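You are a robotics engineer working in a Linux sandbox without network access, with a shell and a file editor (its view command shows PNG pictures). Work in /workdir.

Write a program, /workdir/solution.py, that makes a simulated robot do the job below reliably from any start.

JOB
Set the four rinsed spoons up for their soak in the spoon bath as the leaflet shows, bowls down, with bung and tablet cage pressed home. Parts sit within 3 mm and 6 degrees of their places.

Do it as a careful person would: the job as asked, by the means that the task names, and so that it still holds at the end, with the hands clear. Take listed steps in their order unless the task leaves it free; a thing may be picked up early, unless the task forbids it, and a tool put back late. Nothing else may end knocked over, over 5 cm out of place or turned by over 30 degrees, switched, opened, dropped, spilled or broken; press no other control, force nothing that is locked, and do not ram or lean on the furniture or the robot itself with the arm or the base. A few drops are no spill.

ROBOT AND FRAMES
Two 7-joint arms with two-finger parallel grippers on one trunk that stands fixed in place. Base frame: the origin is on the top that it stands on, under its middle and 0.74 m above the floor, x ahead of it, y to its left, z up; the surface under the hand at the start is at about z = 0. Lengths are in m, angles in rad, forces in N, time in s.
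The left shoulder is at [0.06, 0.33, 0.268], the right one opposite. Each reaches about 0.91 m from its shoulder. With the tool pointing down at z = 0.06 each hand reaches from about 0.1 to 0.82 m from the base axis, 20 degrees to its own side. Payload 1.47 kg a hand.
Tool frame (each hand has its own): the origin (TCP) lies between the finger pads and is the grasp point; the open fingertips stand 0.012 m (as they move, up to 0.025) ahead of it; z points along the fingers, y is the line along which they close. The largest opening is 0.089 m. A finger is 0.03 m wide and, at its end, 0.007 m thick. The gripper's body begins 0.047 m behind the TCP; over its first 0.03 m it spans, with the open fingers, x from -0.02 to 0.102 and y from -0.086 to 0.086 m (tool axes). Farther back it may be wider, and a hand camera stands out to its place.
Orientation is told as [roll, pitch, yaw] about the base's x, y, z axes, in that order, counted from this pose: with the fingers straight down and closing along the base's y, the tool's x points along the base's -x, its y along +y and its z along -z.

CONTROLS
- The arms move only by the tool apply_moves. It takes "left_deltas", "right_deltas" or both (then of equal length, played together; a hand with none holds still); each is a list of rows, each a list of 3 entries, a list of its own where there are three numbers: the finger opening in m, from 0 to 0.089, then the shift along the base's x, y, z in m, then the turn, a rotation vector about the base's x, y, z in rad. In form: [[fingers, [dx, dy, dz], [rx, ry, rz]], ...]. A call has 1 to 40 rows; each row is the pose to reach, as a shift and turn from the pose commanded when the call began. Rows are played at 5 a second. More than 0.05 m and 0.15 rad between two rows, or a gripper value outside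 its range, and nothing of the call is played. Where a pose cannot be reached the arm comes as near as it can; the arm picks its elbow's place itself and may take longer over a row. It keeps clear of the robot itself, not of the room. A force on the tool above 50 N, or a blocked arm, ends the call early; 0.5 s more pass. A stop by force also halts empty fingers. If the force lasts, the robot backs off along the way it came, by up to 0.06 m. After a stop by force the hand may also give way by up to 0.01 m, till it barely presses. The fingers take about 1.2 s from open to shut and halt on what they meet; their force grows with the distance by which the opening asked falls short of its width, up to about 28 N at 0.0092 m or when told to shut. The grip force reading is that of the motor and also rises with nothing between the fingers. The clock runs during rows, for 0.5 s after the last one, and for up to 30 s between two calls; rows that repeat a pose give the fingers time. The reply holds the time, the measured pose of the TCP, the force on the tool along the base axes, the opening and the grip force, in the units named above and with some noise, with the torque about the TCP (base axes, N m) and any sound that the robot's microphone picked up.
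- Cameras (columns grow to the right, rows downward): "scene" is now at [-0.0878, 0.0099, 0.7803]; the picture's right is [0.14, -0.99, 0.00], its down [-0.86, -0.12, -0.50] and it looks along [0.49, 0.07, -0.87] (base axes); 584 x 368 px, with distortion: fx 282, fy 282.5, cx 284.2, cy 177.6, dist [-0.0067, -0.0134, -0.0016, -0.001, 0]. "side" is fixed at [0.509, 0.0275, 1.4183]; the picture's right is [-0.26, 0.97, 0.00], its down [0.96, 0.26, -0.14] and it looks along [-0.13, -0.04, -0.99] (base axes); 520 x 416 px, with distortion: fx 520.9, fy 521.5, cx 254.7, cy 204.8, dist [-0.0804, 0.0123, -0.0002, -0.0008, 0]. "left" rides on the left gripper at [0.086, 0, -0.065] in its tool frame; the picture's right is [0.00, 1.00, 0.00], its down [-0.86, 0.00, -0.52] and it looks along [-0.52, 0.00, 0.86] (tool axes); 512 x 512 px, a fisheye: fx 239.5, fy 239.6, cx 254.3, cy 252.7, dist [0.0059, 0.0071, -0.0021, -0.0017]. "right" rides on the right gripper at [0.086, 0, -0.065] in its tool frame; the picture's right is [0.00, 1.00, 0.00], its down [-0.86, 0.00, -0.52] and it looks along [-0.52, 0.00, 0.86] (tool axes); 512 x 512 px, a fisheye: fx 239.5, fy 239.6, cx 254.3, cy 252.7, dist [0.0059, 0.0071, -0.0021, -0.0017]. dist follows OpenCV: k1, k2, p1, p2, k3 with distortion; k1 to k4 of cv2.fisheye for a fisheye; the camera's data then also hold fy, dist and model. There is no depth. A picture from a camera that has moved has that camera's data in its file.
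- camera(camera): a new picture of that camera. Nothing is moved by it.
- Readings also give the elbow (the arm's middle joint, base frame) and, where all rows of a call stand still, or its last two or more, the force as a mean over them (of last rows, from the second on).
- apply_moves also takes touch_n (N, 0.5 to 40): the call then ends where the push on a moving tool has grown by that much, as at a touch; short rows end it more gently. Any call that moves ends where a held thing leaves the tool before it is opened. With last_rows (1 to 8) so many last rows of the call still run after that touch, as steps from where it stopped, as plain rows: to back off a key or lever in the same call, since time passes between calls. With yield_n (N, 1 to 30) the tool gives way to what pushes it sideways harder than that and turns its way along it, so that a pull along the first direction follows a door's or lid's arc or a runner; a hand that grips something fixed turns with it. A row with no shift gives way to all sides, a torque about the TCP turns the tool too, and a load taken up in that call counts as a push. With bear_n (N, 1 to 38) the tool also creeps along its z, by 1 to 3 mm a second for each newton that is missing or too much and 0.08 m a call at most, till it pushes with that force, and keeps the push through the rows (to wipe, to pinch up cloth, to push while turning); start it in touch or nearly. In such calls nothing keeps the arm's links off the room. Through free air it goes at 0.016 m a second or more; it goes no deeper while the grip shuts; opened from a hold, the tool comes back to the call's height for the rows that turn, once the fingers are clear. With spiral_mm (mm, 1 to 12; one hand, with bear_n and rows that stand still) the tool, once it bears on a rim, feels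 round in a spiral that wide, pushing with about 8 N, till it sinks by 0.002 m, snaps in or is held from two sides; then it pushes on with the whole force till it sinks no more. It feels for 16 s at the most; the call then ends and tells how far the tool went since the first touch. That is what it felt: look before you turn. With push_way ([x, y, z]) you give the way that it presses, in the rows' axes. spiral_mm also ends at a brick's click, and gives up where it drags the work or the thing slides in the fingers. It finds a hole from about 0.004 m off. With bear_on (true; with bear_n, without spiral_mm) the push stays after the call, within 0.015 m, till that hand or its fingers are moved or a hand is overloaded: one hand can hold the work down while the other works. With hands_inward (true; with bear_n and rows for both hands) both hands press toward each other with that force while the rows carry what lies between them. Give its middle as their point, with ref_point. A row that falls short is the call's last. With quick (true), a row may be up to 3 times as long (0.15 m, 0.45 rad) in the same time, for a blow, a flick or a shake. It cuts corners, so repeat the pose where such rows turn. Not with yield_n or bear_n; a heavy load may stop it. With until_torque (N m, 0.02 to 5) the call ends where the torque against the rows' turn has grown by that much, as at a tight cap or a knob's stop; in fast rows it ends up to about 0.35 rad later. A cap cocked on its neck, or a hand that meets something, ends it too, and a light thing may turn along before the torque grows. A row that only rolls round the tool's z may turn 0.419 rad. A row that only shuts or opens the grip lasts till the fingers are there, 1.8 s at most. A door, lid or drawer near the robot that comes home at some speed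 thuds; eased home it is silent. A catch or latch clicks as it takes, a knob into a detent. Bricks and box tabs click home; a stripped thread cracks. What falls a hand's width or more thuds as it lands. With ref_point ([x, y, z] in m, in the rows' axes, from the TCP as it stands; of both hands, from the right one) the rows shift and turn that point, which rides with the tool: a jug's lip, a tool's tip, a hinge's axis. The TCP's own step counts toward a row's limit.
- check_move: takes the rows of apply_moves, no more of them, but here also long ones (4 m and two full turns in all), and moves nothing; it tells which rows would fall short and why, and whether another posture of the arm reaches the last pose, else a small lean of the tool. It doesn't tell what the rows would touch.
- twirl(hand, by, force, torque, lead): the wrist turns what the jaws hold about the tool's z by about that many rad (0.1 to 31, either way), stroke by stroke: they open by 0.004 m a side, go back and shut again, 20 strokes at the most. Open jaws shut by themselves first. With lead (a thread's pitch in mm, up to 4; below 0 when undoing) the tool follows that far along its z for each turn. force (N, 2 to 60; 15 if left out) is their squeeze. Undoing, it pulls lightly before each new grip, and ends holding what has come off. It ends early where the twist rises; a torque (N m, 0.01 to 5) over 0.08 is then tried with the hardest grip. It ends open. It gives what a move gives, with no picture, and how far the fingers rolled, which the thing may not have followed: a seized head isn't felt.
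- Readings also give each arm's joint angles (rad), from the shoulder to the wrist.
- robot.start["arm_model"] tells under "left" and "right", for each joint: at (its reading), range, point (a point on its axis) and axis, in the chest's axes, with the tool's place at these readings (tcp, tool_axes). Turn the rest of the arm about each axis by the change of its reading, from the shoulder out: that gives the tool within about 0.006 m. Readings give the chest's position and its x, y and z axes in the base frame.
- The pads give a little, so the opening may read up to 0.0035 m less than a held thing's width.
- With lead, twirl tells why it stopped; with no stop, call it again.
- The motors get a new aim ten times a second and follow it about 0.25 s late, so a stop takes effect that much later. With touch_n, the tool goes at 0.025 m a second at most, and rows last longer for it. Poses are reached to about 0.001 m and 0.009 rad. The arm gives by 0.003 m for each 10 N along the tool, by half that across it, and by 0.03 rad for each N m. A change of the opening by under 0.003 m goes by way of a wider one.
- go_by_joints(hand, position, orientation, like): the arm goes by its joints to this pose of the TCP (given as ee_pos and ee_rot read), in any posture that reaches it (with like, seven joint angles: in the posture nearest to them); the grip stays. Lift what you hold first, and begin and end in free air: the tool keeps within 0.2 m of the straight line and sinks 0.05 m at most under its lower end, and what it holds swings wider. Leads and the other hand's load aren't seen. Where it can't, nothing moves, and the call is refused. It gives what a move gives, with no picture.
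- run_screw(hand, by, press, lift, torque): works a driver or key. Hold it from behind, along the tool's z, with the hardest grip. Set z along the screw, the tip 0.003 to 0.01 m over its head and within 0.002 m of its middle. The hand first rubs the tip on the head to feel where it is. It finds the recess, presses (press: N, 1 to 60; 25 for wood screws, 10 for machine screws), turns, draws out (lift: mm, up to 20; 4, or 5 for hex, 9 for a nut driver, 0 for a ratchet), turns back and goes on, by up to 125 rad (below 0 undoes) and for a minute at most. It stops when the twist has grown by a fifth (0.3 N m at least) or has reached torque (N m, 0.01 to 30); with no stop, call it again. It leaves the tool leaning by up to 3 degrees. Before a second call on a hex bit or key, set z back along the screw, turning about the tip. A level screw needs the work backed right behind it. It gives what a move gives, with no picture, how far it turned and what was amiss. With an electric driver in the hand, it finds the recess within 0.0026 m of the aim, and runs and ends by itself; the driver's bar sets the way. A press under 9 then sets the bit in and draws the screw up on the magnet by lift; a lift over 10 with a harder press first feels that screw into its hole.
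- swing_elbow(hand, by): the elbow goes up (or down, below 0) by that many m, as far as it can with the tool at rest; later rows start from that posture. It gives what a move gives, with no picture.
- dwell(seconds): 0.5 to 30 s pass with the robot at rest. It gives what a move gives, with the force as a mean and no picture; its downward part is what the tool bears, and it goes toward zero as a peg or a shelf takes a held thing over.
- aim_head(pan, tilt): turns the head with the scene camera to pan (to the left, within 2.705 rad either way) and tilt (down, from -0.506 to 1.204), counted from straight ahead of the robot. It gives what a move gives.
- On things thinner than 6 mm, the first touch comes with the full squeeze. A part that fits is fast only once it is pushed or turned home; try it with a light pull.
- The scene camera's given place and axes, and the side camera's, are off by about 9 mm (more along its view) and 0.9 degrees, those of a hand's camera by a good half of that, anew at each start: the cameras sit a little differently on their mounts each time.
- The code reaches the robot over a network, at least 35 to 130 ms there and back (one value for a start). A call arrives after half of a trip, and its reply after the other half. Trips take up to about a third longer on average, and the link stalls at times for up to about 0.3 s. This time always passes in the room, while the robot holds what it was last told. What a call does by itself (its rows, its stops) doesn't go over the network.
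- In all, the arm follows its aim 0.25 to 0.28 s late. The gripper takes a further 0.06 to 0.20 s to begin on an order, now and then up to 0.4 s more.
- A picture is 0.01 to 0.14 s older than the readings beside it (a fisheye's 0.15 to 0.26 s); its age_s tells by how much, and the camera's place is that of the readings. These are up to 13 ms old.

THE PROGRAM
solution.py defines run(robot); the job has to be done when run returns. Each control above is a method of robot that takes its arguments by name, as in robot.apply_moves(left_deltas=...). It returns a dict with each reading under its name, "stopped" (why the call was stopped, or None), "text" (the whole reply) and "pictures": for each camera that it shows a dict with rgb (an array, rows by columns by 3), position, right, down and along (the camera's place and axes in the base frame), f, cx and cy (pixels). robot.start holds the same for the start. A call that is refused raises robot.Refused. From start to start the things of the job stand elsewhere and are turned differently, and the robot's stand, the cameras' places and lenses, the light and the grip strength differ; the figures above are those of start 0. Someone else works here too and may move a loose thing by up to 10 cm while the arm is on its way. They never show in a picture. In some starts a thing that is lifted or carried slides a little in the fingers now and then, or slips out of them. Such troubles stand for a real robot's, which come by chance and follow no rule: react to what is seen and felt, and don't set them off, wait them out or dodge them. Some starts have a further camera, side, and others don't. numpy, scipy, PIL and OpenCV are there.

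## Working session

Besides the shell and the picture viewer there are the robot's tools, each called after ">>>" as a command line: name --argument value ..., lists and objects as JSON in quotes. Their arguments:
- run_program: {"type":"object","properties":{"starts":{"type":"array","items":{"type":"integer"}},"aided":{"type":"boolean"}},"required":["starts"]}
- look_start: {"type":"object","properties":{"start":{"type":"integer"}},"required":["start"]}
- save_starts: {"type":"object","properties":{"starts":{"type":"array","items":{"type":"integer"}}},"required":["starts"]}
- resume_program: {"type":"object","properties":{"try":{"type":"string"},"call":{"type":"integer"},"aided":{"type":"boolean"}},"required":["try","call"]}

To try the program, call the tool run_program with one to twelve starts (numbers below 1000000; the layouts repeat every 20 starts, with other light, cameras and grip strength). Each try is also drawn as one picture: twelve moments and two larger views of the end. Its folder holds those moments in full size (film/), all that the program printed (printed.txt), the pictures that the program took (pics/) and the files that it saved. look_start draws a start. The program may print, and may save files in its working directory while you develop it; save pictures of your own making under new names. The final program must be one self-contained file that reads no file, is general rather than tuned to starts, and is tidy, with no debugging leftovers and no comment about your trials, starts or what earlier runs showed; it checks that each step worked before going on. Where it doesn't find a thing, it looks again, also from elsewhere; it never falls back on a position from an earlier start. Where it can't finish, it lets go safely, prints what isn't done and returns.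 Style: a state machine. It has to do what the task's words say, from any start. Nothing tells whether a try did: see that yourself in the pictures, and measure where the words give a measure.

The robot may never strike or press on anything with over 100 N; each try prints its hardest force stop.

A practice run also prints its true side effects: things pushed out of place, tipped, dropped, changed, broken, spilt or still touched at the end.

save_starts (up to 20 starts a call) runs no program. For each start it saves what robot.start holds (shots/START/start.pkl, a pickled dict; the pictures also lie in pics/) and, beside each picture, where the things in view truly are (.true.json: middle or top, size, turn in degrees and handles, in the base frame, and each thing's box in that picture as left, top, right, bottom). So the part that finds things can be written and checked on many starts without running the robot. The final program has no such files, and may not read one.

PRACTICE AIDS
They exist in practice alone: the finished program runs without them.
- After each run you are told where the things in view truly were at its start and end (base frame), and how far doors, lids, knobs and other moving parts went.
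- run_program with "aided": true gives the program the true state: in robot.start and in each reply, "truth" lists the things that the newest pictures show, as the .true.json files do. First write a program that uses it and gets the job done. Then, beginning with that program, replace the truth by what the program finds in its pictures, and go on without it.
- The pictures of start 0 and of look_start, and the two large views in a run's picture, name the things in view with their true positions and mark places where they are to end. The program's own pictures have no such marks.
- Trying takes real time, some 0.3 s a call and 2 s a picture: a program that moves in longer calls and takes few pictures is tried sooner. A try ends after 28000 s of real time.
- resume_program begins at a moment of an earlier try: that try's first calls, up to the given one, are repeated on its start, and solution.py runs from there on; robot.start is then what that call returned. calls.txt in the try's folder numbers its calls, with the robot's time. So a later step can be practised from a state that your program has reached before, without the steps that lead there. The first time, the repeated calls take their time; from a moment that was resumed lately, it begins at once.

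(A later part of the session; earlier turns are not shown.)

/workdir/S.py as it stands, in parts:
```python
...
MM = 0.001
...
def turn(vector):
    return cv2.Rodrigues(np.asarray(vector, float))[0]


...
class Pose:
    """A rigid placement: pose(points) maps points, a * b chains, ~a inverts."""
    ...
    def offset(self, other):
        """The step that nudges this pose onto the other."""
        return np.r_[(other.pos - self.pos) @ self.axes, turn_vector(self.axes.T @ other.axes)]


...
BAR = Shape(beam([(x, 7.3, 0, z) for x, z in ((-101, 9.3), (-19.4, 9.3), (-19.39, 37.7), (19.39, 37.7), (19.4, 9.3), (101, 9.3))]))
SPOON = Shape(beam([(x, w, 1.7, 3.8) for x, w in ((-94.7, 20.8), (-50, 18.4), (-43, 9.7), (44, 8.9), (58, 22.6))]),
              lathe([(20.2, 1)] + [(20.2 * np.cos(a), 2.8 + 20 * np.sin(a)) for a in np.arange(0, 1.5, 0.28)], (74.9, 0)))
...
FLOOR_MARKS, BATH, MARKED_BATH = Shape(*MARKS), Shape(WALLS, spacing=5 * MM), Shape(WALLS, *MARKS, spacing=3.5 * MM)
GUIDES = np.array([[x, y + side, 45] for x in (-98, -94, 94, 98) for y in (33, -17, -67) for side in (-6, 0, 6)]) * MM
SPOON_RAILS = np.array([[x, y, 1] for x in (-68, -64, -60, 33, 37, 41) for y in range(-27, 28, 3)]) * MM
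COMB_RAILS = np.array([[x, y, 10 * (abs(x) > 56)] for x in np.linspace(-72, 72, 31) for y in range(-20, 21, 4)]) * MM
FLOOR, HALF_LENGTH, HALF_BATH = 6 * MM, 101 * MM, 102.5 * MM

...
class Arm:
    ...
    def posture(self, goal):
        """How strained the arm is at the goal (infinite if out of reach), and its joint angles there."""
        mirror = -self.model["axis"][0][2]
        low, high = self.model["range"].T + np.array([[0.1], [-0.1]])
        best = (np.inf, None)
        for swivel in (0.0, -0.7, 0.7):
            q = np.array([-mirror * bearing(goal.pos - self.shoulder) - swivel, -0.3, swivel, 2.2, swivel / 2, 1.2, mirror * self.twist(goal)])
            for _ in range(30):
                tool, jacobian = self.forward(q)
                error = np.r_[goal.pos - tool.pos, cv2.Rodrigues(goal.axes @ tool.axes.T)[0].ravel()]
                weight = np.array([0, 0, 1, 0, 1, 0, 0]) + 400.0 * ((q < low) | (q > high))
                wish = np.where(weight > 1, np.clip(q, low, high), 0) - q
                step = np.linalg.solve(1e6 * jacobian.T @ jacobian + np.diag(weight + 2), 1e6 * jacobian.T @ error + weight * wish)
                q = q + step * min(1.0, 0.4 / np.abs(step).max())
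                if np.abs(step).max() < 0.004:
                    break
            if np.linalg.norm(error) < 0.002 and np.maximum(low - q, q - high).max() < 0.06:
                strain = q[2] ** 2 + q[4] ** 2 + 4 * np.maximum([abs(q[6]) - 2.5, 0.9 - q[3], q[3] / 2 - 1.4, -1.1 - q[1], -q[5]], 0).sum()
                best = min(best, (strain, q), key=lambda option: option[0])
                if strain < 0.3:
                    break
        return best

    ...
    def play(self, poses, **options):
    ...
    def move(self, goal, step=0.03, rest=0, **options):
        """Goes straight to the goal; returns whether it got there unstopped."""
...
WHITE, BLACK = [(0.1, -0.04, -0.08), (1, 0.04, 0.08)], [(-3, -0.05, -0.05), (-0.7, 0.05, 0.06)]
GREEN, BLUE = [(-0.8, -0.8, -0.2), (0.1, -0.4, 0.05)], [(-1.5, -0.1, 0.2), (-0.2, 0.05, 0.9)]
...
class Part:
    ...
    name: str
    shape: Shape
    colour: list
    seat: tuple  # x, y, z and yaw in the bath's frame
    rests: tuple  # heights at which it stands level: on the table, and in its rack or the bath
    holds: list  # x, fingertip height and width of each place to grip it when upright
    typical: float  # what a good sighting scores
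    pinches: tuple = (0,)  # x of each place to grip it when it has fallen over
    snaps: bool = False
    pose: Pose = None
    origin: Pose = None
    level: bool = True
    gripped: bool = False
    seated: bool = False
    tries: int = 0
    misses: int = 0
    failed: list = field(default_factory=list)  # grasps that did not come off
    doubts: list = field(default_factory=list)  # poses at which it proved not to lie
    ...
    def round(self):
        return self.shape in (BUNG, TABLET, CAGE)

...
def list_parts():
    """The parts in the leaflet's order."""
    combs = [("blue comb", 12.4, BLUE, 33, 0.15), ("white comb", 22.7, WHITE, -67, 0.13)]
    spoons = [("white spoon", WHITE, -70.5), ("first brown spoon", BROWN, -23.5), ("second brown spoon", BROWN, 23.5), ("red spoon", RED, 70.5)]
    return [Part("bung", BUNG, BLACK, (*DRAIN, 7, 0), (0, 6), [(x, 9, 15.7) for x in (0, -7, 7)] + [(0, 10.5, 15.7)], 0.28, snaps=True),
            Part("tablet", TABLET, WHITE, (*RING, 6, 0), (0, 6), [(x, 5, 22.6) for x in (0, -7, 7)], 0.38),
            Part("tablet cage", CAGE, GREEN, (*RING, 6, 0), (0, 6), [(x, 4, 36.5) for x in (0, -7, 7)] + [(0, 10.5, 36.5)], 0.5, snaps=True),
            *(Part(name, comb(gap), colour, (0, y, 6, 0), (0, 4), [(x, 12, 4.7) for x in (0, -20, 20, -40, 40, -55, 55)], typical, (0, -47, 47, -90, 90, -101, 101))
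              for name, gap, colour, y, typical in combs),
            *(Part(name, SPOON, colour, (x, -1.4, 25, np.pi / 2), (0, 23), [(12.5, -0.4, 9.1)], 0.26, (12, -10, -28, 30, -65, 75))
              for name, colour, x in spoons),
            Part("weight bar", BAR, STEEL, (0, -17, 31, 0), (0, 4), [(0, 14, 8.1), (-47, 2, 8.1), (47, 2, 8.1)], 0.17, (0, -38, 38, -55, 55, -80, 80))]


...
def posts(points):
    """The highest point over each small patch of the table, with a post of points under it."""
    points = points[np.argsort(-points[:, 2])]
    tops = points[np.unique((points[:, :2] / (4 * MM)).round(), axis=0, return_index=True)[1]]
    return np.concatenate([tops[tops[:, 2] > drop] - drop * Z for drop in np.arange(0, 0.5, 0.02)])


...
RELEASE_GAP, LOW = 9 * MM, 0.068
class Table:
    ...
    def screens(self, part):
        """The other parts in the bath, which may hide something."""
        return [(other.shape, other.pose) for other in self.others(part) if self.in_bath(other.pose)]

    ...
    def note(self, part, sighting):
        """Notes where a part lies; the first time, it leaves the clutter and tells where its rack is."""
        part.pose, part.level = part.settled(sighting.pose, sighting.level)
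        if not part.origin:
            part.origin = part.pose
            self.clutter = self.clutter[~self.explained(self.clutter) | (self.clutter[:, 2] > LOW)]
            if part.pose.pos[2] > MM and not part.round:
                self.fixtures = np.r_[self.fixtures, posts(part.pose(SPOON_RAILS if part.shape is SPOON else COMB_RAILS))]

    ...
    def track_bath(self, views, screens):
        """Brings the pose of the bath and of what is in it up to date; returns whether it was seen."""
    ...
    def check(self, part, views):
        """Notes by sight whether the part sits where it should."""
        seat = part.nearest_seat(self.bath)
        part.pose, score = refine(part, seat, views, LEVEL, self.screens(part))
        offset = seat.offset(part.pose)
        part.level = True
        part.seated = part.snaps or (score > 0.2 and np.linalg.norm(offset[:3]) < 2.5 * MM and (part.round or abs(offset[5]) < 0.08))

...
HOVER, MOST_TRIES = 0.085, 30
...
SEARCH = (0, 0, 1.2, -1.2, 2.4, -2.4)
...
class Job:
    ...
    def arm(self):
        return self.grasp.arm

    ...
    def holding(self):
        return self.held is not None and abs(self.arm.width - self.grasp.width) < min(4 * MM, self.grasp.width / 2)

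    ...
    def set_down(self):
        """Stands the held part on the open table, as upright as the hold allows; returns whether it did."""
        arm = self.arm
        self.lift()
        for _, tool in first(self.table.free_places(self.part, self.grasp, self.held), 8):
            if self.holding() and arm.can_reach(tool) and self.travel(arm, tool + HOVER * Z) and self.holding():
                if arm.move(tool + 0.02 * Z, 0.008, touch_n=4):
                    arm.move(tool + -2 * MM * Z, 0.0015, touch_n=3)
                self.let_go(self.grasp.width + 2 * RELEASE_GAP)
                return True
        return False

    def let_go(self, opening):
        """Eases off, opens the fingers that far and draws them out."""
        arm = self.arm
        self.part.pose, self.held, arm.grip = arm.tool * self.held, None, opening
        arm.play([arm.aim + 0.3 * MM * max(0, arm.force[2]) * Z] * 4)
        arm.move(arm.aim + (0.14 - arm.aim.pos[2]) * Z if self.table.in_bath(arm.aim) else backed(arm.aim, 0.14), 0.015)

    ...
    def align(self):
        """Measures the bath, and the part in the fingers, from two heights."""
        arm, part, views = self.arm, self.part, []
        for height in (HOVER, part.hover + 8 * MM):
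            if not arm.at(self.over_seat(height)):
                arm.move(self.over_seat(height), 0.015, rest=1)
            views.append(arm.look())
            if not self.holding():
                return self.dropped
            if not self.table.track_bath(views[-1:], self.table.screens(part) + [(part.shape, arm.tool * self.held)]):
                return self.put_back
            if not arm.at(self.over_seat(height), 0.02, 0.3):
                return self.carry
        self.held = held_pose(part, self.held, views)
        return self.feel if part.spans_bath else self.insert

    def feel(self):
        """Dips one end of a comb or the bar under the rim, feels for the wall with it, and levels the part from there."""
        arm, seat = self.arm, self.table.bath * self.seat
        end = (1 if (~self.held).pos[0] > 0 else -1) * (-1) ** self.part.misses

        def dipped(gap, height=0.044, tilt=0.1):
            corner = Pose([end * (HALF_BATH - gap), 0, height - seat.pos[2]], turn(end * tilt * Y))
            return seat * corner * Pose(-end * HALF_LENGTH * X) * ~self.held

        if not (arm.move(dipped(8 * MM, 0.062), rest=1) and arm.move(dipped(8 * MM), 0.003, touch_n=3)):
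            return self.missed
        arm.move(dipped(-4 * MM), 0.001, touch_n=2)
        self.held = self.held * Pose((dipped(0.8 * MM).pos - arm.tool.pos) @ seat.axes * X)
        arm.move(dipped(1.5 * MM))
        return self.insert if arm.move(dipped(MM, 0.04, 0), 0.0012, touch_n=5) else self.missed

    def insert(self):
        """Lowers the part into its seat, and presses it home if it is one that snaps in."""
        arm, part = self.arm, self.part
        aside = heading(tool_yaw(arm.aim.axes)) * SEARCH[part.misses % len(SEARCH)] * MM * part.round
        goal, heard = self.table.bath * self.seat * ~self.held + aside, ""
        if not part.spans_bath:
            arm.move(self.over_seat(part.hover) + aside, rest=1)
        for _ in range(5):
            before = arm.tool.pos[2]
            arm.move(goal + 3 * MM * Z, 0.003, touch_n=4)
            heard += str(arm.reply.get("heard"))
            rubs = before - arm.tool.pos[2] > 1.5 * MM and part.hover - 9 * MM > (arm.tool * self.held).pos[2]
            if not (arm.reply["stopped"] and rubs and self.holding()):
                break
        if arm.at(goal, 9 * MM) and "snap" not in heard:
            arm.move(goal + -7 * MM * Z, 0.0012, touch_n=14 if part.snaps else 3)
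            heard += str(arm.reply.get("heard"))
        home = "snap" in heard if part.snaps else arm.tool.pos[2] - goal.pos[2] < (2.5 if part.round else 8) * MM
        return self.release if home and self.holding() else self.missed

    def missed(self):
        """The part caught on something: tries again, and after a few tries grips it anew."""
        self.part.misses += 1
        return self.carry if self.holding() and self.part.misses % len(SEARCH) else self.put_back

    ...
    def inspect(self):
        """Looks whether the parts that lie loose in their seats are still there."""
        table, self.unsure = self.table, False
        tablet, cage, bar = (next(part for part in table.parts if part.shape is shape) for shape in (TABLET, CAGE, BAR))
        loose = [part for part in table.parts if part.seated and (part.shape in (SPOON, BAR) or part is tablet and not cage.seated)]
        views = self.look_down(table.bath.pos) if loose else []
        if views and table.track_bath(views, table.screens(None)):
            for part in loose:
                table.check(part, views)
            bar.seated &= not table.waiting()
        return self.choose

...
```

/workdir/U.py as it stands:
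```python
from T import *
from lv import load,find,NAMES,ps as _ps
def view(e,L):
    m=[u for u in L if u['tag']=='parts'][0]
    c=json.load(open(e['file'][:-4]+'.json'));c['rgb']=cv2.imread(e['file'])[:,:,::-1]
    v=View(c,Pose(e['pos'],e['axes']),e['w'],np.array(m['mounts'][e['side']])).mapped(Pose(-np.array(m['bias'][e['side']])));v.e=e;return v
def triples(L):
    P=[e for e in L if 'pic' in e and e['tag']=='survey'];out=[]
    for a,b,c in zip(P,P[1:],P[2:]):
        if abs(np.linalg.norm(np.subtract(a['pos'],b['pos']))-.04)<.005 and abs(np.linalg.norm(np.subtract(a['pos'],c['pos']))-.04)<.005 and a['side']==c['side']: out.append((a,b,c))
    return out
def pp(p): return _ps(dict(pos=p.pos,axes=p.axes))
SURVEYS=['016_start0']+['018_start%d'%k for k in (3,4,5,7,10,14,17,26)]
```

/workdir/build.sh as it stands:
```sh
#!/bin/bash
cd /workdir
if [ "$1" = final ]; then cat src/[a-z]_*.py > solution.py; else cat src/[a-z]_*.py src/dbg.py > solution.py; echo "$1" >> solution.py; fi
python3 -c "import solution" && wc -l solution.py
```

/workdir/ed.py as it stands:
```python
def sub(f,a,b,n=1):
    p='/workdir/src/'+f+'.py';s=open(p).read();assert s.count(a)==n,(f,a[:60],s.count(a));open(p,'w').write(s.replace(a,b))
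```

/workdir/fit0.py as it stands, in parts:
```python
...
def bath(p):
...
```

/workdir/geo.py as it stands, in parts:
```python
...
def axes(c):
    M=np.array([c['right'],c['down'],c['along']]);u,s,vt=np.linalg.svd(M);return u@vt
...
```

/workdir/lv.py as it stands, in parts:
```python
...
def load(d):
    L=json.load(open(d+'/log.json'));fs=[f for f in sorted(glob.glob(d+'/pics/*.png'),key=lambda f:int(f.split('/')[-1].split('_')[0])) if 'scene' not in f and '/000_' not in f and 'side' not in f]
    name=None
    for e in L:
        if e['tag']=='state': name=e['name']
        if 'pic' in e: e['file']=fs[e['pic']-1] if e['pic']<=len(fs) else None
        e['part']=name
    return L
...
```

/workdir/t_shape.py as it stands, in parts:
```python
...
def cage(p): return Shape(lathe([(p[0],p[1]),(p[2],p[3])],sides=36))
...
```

```bash
cd /workdir; cp -r src old6; cat ed.py; cat > tmp_a.py <<'EOF'
from ed import sub
sub('e_parts', '''("blue comb", 12.4, BLUE, 33, 0.15), ("white comb", 22.7, WHITE, -67, 0.13)''', '''("blue comb", 12.4, BLUE, 34, 0.15), ("white comb", 22.7, WHITE, -66, 0.13)''')
sub('e_parts', '''(x, -1.4, 25, np.pi / 2)''', '''(x, -0.2, 25, np.pi / 2)''')
sub('e_parts', '''(0, -17, 31, 0)''', '''(0, -16, 31, 0)''')
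sub('a_geometry', '''GUIDES = np.array([[x, y + side, 45] for x in (-98, -94, 94, 98) for y in (33, -17, -67) for side in (-6, 0, 6)]) * MM''',
 '''GUIDES = np.array([[x, y + side, top] for x in (-100, -96, 96, 100) for y, top in ((34, 46), (-16, 50), (-66, 46)) for side in (-7, 0, 7)]) * MM''')
sub('h_job', '''        end = (1 if (~self.held).pos[0] > 0 else -1) * (-1) ** self.part.misses

        def dipped(gap, height=0.044, tilt=0.1):
            corner = Pose([end * (HALF_BATH - gap), 0, height - seat.pos[2]], turn(end * tilt * Y))
            return seat * corner * Pose(-end * HALF_LENGTH * X) * ~self.held

        if not (arm.move(dipped(8 * MM, 0.062), rest=1) and arm.move(dipped(8 * MM), 0.003, touch_n=3)):
            return self.missed
        arm.move(dipped(-4 * MM), 0.001, touch_n=2)
        self.held = self.held * Pose((dipped(0.8 * MM).pos - arm.tool.pos) @ seat.axes * X)
        arm.move(dipped(1.5 * MM))
        return self.insert if arm.move(dipped(MM, 0.04, 0), 0.0012, touch_n=5) else self.missed
''', '''        end = (1 if (~self.held).pos[0] > 0 else -1) * (-1) ** self.part.misses
        beside = -np.sign(self.seat.pos[1]) * 0.025 * self.table.bath.axes[:, 1]

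        def dipped(gap, height=0.044, tilt=0.1):
            corner = Pose([end * (HALF_BATH - gap * MM), 0, height - seat.pos[2]], turn(end * tilt * Y))
            return seat * corner * Pose(-end * HALF_LENGTH * X) * ~self.held

        if not (arm.move(dipped(12, 0.062) + beside, rest=1) and arm.move(dipped(12) + beside, 0.003, touch_n=3)):
            return self.missed
        if arm.move(dipped(-10) + beside, 0.001, touch_n=2):
            return self.missed
        self.held = self.held * Pose((dipped(0.8).pos - arm.tool.pos) @ seat.axes * X)
        arm.play([dipped(4) + beside, dipped(4, 0.062) + beside, dipped(2.5, 0.062), dipped(2.5, 0.062)])
        lowered = arm.move(dipped(2, 0.04), 0.0025, touch_n=5) and arm.move(dipped(1, 0.04, 0), 0.0012, touch_n=5)
        return self.insert if lowered else self.missed
''')
sub('h_job', '''"""Dips one end of a comb or the bar under the rim, feels for the wall with it, and levels the part from there."""''',
 '''"""Feels for the wall with one end of a comb or the bar, then dips that end into its slot and levels the part."""''')
sub('h_job', '''arm.tool.pos[2] - goal.pos[2] < (2.5 if part.round else 8) * MM''', '''arm.tool.pos[2] - goal.pos[2] < (2.5 if part.round else 3.5 if part.spans_bath else 8) * MM''')
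sub('h_job', '''        return self.carry if self.holding() and self.part.misses % len(SEARCH) else self.put_back''',
 '''        patience = 2 if self.part.spans_bath else len(SEARCH)
        return self.carry if self.holding() and self.part.misses % patience else self.put_back''')
sub('h_job', '''(part.shape in (SPOON, BAR) or part is tablet and not cage.seated)]''', '''(part.shape is SPOON or part is tablet and not cage.seated)]''')
sub('g_table', '''        part.seated = part.snaps or (score > 0.2 and np.linalg.norm(offset[:3]) < 2.5 * MM and (part.round or abs(offset[5]) < 0.08))''',
'''        near = np.linalg.norm(offset[:3]) < (4 if part.spans_bath else 2.5) * MM and (part.round or abs(offset[5]) < 0.08)
        part.seated = part.snaps or (score > 0.2 and near)''')
sub('d_arm', '''        best = (np.inf, None)
        for swivel in (0.0, -0.7, 0.7):''', '''        best, across = (np.inf, None), 60 * max(0, -self.outward * goal.pos[1] - 0.15) ** 2
        for swivel in (0.0, -0.7, 0.7):''')
sub('d_arm', '''best = min(best, (strain, q), key=lambda option: option[0])''', '''best = min(best, (strain + across, q), key=lambda option: option[0])''')
EOF
python3 tmp_a.py; cat t_rack.py | head -60; cat src/b_vision.py
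```

```text
def sub(f,a,b,n=1):
    p='/workdir/src/'+f+'.py';s=open(p).read();assert s.count(a)==n,(f,a[:60],s.count(a));open(p,'w').write(s.replace(a,b))
from U import *
L=load(find('018_start3'));M=[u for u in L if u['tag']=='parts'][0]['poses']
P=[e for e in L if 'pic' in e]
def rect(v,pose,z,res=.0004,h=(280,330)):
    y,x=np.mgrid[-h[0]:h[0],-h[1]:h[1]]*res
    px=v.pixels(Pose(pose.pos*[1,1,0],pose.axes)(np.dstack([x,-y,0*x+z]))).astype(np.float32)
    return grid(enh(cv2.remap(v.rgb[:,:,::-1].copy(),px,None,cv2.INTER_CUBIC)),res,(0,0),step=.02)
ims=[]
for part,ref,z in (('red spoon','white spoon',.023),('weight bar','white comb',.014)):
    for e in [e for e in P if e['part']==part and e['tag']=='reach'][:2]: ims.append(rect(view(e,L),Pose(**M[ref]),z))
mont(ims,'/tmp/a.png',2)


# ---------------------------------------------------------------- pictures

CAMERA_PLACE = np.array([0.086, 0.0, -0.065])
BODY_ROW = 410
FINGER_PROFILE = [(0, 7, 13), (35, 11, 15), (42, 17, 15), (58, 33, 15), (72, 42, 15)]
OPPONENT = np.array([[1 / 3, 1 / 3, 1 / 3], [1, -1, 0], [-0.5, -0.5, 1]], np.float32)


def tip_reach(opening):
    """How far the fingertips stand ahead of the TCP."""
    return np.sqrt(0.055 ** 2 - (opening / 2 - 0.0089) ** 2) - 0.0298


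class View:
    """A hand camera's picture; it shares its arm's correction of the camera's mount."""

    def __init__(self, picture, tool, opening, mount):
        self.lens = {key: picture[key] for key in ("f", "fy", "cx", "cy", "dist")}
        u, _, vt = np.linalg.svd(np.array([picture[key] for key in ("right", "down", "along")]).T)
        self.nominal = Pose(picture["position"], u @ vt)
        self.tool, self.opening, self.mount = tool, opening, mount
        self.rgb = np.asarray(picture["rgb"], np.uint8)
        self.usable = self.clear_of_gripper()
        colours = self.rgb[self.usable][::7] + 4.0
        tint = colours / colours.mean(1, keepdims=True)
        neutral = np.abs(tint - np.median(tint, 0)).max(1) < 0.06
        self.grey = np.median(tint[neutral], 0) * np.median(colours[neutral])

    @property
    def camera(self):
        return self.nominal.nudged(self.mount)

    def pixels(self, points, camera=None):
        x, y, z = np.moveaxis((~(camera or self.camera))(points), -1, 0)
        radius = np.hypot(x, y) + 1e-12
        angle = np.arctan2(radius, z)
        scale = angle * np.polyval([*self.lens["dist"][::-1], 1], np.minimum(angle, 1.4) ** 2) / radius
        return np.stack([self.lens["f"] * scale * x + self.lens["cx"], self.lens["fy"] * scale * y + self.lens["cy"]], -1)

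    def clear_of_gripper(self):
        mask = cv2.circle(np.zeros(self.rgb.shape[:2], np.uint8), (256, 256), 270, 1, -1)
        for side, pair in itertools.product((1, -1), zip(FINGER_PROFILE, FINGER_PROFILE[1:])):
            corners = [[x * MM, side * (self.opening / 2 + y * MM), tip_reach(self.opening) - up * MM]
                       for up, out, half in pair for y in (0, out) for x in (-half, half)]
            cv2.fillConvexPoly(mask, cv2.convexHull(self.pixels(self.tool(corners)).round().astype(np.int32)), 0)
        mask[BODY_ROW:] = 0
        return cv2.erode(mask, np.ones((5, 5)), borderValue=0) > 0

    def sees(self, pixels):
        cols, rows = np.moveaxis(np.clip(pixels.round().astype(int), 0, np.array(self.usable.shape[::-1]) - 1), -1, 0)
        return self.usable[rows, cols]

    def shows(self, points):
        """Which points are in the picture and not behind the gripper."""
        pixels = self.pixels(points)
        between_fingers = np.abs((~self.tool)(points)[:, 1]) < self.opening / 2 + MM
        return self.sees(pixels) | (between_fingers & (pixels[:, 1] > 3) & (pixels[:, 1] < BODY_ROW))

    def mapped(self, change):
        """The same view with its camera and tool carried over into another frame."""
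        view = copy.copy(self)
        view.nominal, view.tool = change * self.nominal, change * self.tool
        return view

    def colours(self, pixels):
        """Brightness, red-green and blue-yellow at a grid of pixels, relative to the picture's grey."""
        image = ((self.rgb + np.float32(4)) / self.grey.astype(np.float32)) @ OPPONENT.T
        return cv2.remap(image, pixels.astype(np.float32), None, cv2.INTER_LINEAR)

    def edges(self, points, tangents, reach):
        """For each edge sample: the nearby edge pixel, the normal there and a weight from 0 to 1."""
        pixels = self.pixels(points)
        along = self.pixels(points + 0.1 * MM * tangents) - pixels
        length = np.linalg.norm(along, axis=1) * np.linalg.norm(points - self.camera.pos, axis=1) / (0.1 * MM * self.lens["f"])
        along = unit(along)
        normals = along @ [[0, 1], [-1, 0]]
        steps = np.arange(-reach - 2.5, reach + 2.6, 0.5)
        grid = pixels[:, None, None] + np.array([-1.2, 0, 1.2])[:, None, None] * along[:, None, None] \
            + steps[:, None] * normals[:, None, None]
        strips = self.colours(grid.reshape(len(points), -1, 2)).reshape(*grid.shape[:3], 3)
        profile = strips.mean(1)
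        across = np.linalg.norm(cv2.filter2D(profile, -1, np.array([[-1, -2, -3, -2, 0, 2, 3, 2, 1]]) / 18), axis=2)
        sideways = np.linalg.norm(strips[:, 2] - strips[:, 0], axis=2) / 2.4
        contrast = across / (profile[..., 0] + 0.25)
        clear = contrast ** 2 / (contrast ** 2 + 0.02 ** 2) / (1 + (sideways / (0.5 * across + 1e-6)) ** 2)
        before, middle, after = across[:, 4:-6], across[:, 5:-5], across[:, 6:-4]
        peak = (middle >= before) & (middle > after)
        shift = steps[5:-5] + 0.25 * (before - after) / np.minimum(before - 2 * middle + after, -1e-9)
        weight = clear[:, 5:-5] * peak
        best = np.argmax(weight * middle ** 0.3 * np.exp(-(steps[5:-5] / reach) ** 2), 1)
        shift, weight = (a[np.arange(len(best)), best] for a in (shift * peak, weight))
        return pixels + shift[:, None] * normals, normals, weight * (length > 0.3)


def fit(shape, pose, views, spread, reaches=(3, 2, 1.5, 1.5), screens=(), mount=None):
    """Moves the pose, within its spread (six standard deviations), onto the edges in the views.

    Screens are (shape, pose) pairs that may hide it. A given mount is corrected too, in place.
    Returns the pose and the share of its outline that the pictures confirm.
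    """
    prior, shown = pose, []
    for view in views:
        eye = view.camera.pos
        index = shape.outline((~pose)(eye))
        index = index[view.shows(pose(shape.points[index]))]
        for other, place in screens:
            index = index[~other.hides((~place)(eye), (~place * pose)(shape.points[index]))]
        if len(index) > 2:
            shown.append((view, shape.points[index], shape.tangents[index]))
    if not shown:
        return pose, 0.0
    stiffness = np.r_[1 / np.asarray(spread) ** 2, [] if mount is None else [1 / 0.01 ** 2] * 6]
    for reach in reaches:
        errors, slopes, weights = [], [], []
        for view, points, tangents in shown:
            found, normals, weight = view.edges(pose(points), tangents @ pose.axes.T, reach)
            pixels = view.pixels(pose(points))
            slope = np.stack([np.sum((view.pixels(pose(points) + 1e-6 * a) - pixels) * normals, 1) for a in np.eye(3)], 1) / 1e-6
            blocks = [(points, slope @ pose.axes)]
            if mount is not None:
                blocks.append(((~view.camera * pose)(points), -slope @ view.camera.axes))
            slopes.append(np.hstack([m for arm, push in blocks for m in (push, np.cross(arm, push))]))
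            errors.append(np.sum((found - pixels) * normals, 1))
            weights.append(weight)
        errors, slopes, weights = map(np.concatenate, (errors, slopes, weights))
        drift = np.r_[prior.offset(pose), [] if mount is None else mount]
        step = np.zeros(len(drift))
        for _ in range(6):
            trust = weights / (1 + ((errors - slopes @ step) / (reach / 3)) ** 2)
            step = np.linalg.solve(slopes.T @ (slopes * trust[:, None]) + np.diag(stiffness),
                                   slopes.T @ (trust * errors) - stiffness * drift)
        pose = pose.nudged(step[:6])
        if mount is not None:
            mount += step[6:]
    confirmed = weights * np.exp(-(errors - slopes @ step) ** 2)
    lengthwise = np.concatenate([np.abs(tangents[:, 0]) > 0.95 for _, _, tangents in shown])
    shares = [confirmed[group].sum() / (group.sum() + 3) for group in (lengthwise, ~lengthwise) if group.sum() > 5]
    return pose, np.prod(shares) ** (1 / len(shares)) if shares else 0.0
```

```bash
cd /workdir; python3 - <<'EOF'
import json,glob,numpy as np
for s in range(20):
    T={}
    for f in glob.glob(f'shots/{s}/pics/*.true.json'):
        d=json.load(open(f))
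        for t in (d if isinstance(d,list) else d.get('things',[])): T[t['name']]=t
    if s==0: print({k:v for k,v in T.items() if 'comb' in k or 'bar' in k or 'rack' in k})
    try:
        P={k:np.array(v.get('middle',v.get('top'))) for k,v in T.items() if ('comb' in k or 'bar' in k)}
        ks=sorted(P); print(s,[(a,b,round(float(np.linalg.norm((P[a]-P[b])[:2])),3)) for i,a in enumerate(ks) for b in ks[i+1:]])
    except Exception as e: print(s,e)
EOF
```

```text
{'blue comb': {'name': 'blue comb', 'centre': [0.334, 0.18, 0.021], 'size': [0.202, 0.005, 0.034], 'yaw': 0.0, 'tilt': 0, 'foot_top_z': [0.004, 0.038], 'box': [111, 19, 193, 178]}, 'white comb': {'name': 'white comb', 'centre': [0.334, 0.225, 0.021], 'size': [0.202, 0.005, 0.034], 'yaw': 0.0, 'tilt': 0, 'foot_top_z': [0.004, 0.038], 'box': [152, 17, 214, 173]}, 'steel weight bar': {'name': 'steel weight bar', 'centre': [0.367, 0.308, 0.019], 'size': [0.202, 0.008, 0.038], 'yaw': -15.0, 'tilt': 0, 'foot_top_z': [0.0, 0.038], 'box': [233, 46, 282, 184]}}
0 unsupported operand type(s) for -: 'NoneType' and 'NoneType'
1 unsupported operand type(s) for -: 'NoneType' and 'NoneType'
2 unsupported operand type(s) for -: 'NoneType' and 'NoneType'
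3 unsupported operand type(s) for -: 'NoneType' and 'NoneType'
4 unsupported operand type(s) for -: 'NoneType' and 'NoneType'
5 unsupported operand type(s) for -: 'NoneType' and 'NoneType'
6 unsupported operand type(s) for -: 'NoneType' and 'NoneType'
7 unsupported operand type(s) for -: 'NoneType' and 'NoneType'
8 unsupported operand type(s) for -: 'NoneType' and 'NoneType'
9 unsupported operand type(s) for -: 'NoneType' and 'NoneType'
10 unsupported operand type(s) for -: 'NoneType' and 'NoneType'
11 unsupported operand type(s) for -: 'NoneType' and 'NoneType'
12 unsupported operand type(s) for -: 'NoneType' and 'NoneType'
13 unsupported operand type(s) for -: 'NoneType' and 'NoneType'
14 unsupported operand type(s) for -: 'NoneType' and 'NoneType'
15 unsupported operand type(s) for -: 'NoneType' and 'NoneType'
16 unsupported operand type(s) for -: 'NoneType' and 'NoneType'
17 unsupported operand type(s) for -: 'NoneType' and 'NoneType'
18 unsupported operand type(s) for -: 'NoneType' and 'NoneType'
19 unsupported operand type(s) for -: 'NoneType' and 'NoneType'
```

```bash
cd /workdir; python3 - <<'EOF'
import json,glob,numpy as np
for s in range(20):
    T={}
    for f in glob.glob(f'shots/{s}/pics/*.true.json'):
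        d=json.load(open(f))
        for t in (d if isinstance(d,list) else d.get('things',[])): T[t['name']]=t
    P={k[:7]:(np.array(v['centre']),v['foot_top_z'][0]) for k,v in T.items() if ('comb' in k or 'bar' in k)}
    ks=sorted(P); print(s,[(k,P[k][1]) for k in ks],[(a,b,round(float(np.linalg.norm((P[a][0]-P[b][0])[:2])),3)) for i,a in enumerate(ks) for b in ks[i+1:]])
EOF
```

```text
0 [('blue co', 0.004), ('steel w', 0.0), ('white c', 0.004)] [('blue co', 'steel w', 0.132), ('blue co', 'white c', 0.045), ('steel w', 'white c', 0.089)]
1 [('blue co', 0.004), ('steel w', 0.0), ('white c', 0.004)] [('blue co', 'steel w', 0.127), ('blue co', 'white c', 0.045), ('steel w', 'white c', 0.084)]
2 [('blue co', 0.0), ('steel w', 0.004), ('white c', 0.004)] [('blue co', 'steel w', 0.117), ('blue co', 'white c', 0.074), ('steel w', 'white c', 0.045)]
3 [('blue co', 0.004), ('steel w', 0.0), ('white c', 0.004)] [('blue co', 'steel w', 0.126), ('blue co', 'white c', 0.045), ('steel w', 'white c', 0.081)]
4 [('blue co', 0.004), ('steel w', 0.004), ('white c', 0.004)] [('blue co', 'steel w', 0.09), ('blue co', 'white c', 0.045), ('steel w', 'white c', 0.045)]
5 [('blue co', 0.0), ('steel w', 0.004), ('white c', 0.004)] [('blue co', 'steel w', 0.141), ('blue co', 'white c', 0.101), ('steel w', 'white c', 0.045)]
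6 [('blue co', 0.004), ('steel w', 0.0), ('white c', 0.004)] [('blue co', 'steel w', 0.138), ('blue co', 'white c', 0.045), ('steel w', 'white c', 0.093)]
7 [('blue co', 0.004), ('steel w', 0.004), ('white c', 0.004)] [('blue co', 'steel w', 0.09), ('blue co', 'white c', 0.045), ('steel w', 'white c', 0.045)]
8 [('blue co', 0.004), ('steel w', 0.0), ('white c', 0.004)] [('blue co', 'steel w', 0.123), ('blue co', 'white c', 0.045), ('steel w', 'white c', 0.079)]
9 [('blue co', 0.004), ('steel w', 0.0), ('white c', 0.004)] [('blue co', 'steel w', 0.135), ('blue co', 'white c', 0.045), ('steel w', 'white c', 0.09)]
10 [('blue co', 0.004), ('steel w', 0.004), ('white c', 0.004)] [('blue co', 'steel w', 0.09), ('blue co', 'white c', 0.045), ('steel w', 'white c', 0.045)]
11 [('blue co', 0.004), ('steel w', 0.0), ('white c', 0.004)] [('blue co', 'steel w', 0.143), ('blue co', 'white c', 0.045), ('steel w', 'white c', 0.113)]
12 [('blue co', 0.004), ('steel w', 0.004), ('white c', 0.004)] [('blue co', 'steel w', 0.09), ('blue co', 'white c', 0.045), ('steel w', 'white c', 0.045)]
13 [('blue co', 0.0), ('steel w', 0.004), ('white c', 0.004)] [('blue co', 'steel w', 0.145), ('blue co', 'white c', 0.11), ('steel w', 'white c', 0.045)]
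14 [('blue co', 0.004), ('steel w', 0.0), ('white c', 0.004)] [('blue co', 'steel w', 0.14), ('blue co', 'white c', 0.045), ('steel w', 'white c', 0.097)]
15 [('blue co', 0.004), ('steel w', 0.004), ('white c', 0.004)] [('blue co', 'steel w', 0.09), ('blue co', 'white c', 0.045), ('steel w', 'white c', 0.045)]
16 [('blue co', 0.004), ('steel w', 0.0), ('white c', 0.004)] [('blue co', 'steel w', 0.148), ('blue co', 'white c', 0.046), ('steel w', 'white c', 0.103)]
17 [('blue co', 0.004), ('steel w', 0.0), ('white c', 0.004)] [('blue co', 'steel w', 0.128), ('blue co', 'white c', 0.045), ('steel w', 'white c', 0.087)]
18 [('blue co', 0.004), ('steel w', 0.0), ('white c', 0.004)] [('blue co', 'steel w', 0.141), ('blue co', 'white c', 0.045), ('steel w', 'white c', 0.104)]
19 [('blue co', 0.0), ('steel w', 0.0), ('white c', 0.004)] [('blue co', 'steel w', 0.164), ('blue co', 'white c', 0.085), ('steel w', 'white c', 0.083)]
```

```bash
cd /workdir; cat > tmp_a.py <<'EOF'
from ed import sub
sub('a_geometry', '''COMB_RAILS = np.array([[x, y, 10 * (abs(x) > 56)] for x in np.linspace(-72, 72, 31) for y in range(-20, 21, 4)]) * MM
''', '''COMB_RACK = np.array([[x, y, 10 * (abs(x) > 56)] for x in np.linspace(-72, 72, 31) for y in range(-56, 57, 4)]) * MM
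COMB_RAILS = COMB_RACK[np.abs(COMB_RACK[:, 1]) < 21 * MM]
''')
sub('e_parts', '''    snaps: bool = False
''', '''    rack: np.ndarray = None  # points on the rack that it may stand in at first
    snaps: bool = False
''')
sub('e_parts', '''("blue comb", 12.4, BLUE, 34, 0.15), ("white comb", 22.7, WHITE, -66, 0.13)''', '''("blue comb", 12.4, BLUE, 34, 0.15, COMB_RAILS), ("white comb", 22.7, WHITE, -66, 0.13, COMB_RACK)''')
sub('e_parts', '''(0, -47, 47, -90, 90, -101, 101))
              for name, gap, colour, y, typical in combs),''', '''(0, -47, 47, -90, 90, -101, 101), rack)
              for name, gap, colour, y, typical, rack in combs),''')
sub('e_parts', '''(12, -10, -28, 30, -65, 75))''', '''(12, -10, -28, 30, -65, 75), SPOON_RAILS)''')
sub('e_parts', '''(0, -38, 38, -55, 55, -80, 80))]''', '''(0, -38, 38, -55, 55, -80, 80), COMB_RAILS)]''')
sub('g_table', '''posts(part.pose(SPOON_RAILS if part.shape is SPOON else COMB_RAILS))''', '''posts(part.pose(part.rack))''')
sub('h_job', '''            if not self.table.track_bath(views[-1:], self.table.screens(part) + [(part.shape, arm.tool * self.held)]):
                return self.put_back
''', '''            seen = self.table.track_bath(views[-1:], self.table.screens(part) + [(part.shape, arm.tool * self.held)])
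            if not seen and height == HOVER:
                return self.put_back
''')
sub('h_job', '''                    arm.move(tool + -2 * MM * Z, 0.0015, touch_n=3)
                self.let_go(self.grasp.width + 2 * RELEASE_GAP)
''', '''                    arm.move(tool + -2 * MM * Z, 0.0015, touch_n=3)
                self.unsure |= not self.holding()
                self.let_go(self.grasp.width + 2 * RELEASE_GAP)
''')
EOF
python3 tmp_a.py; ./build.sh
```

```text
1744 solution.py
```

```bash
cd /workdir; python3 - <<'EOF'
from ed import sub
sub('h_job', '''                self.unsure |= not self.holding()
''', '')
EOF
./build.sh
```

```text
1743 solution.py
```

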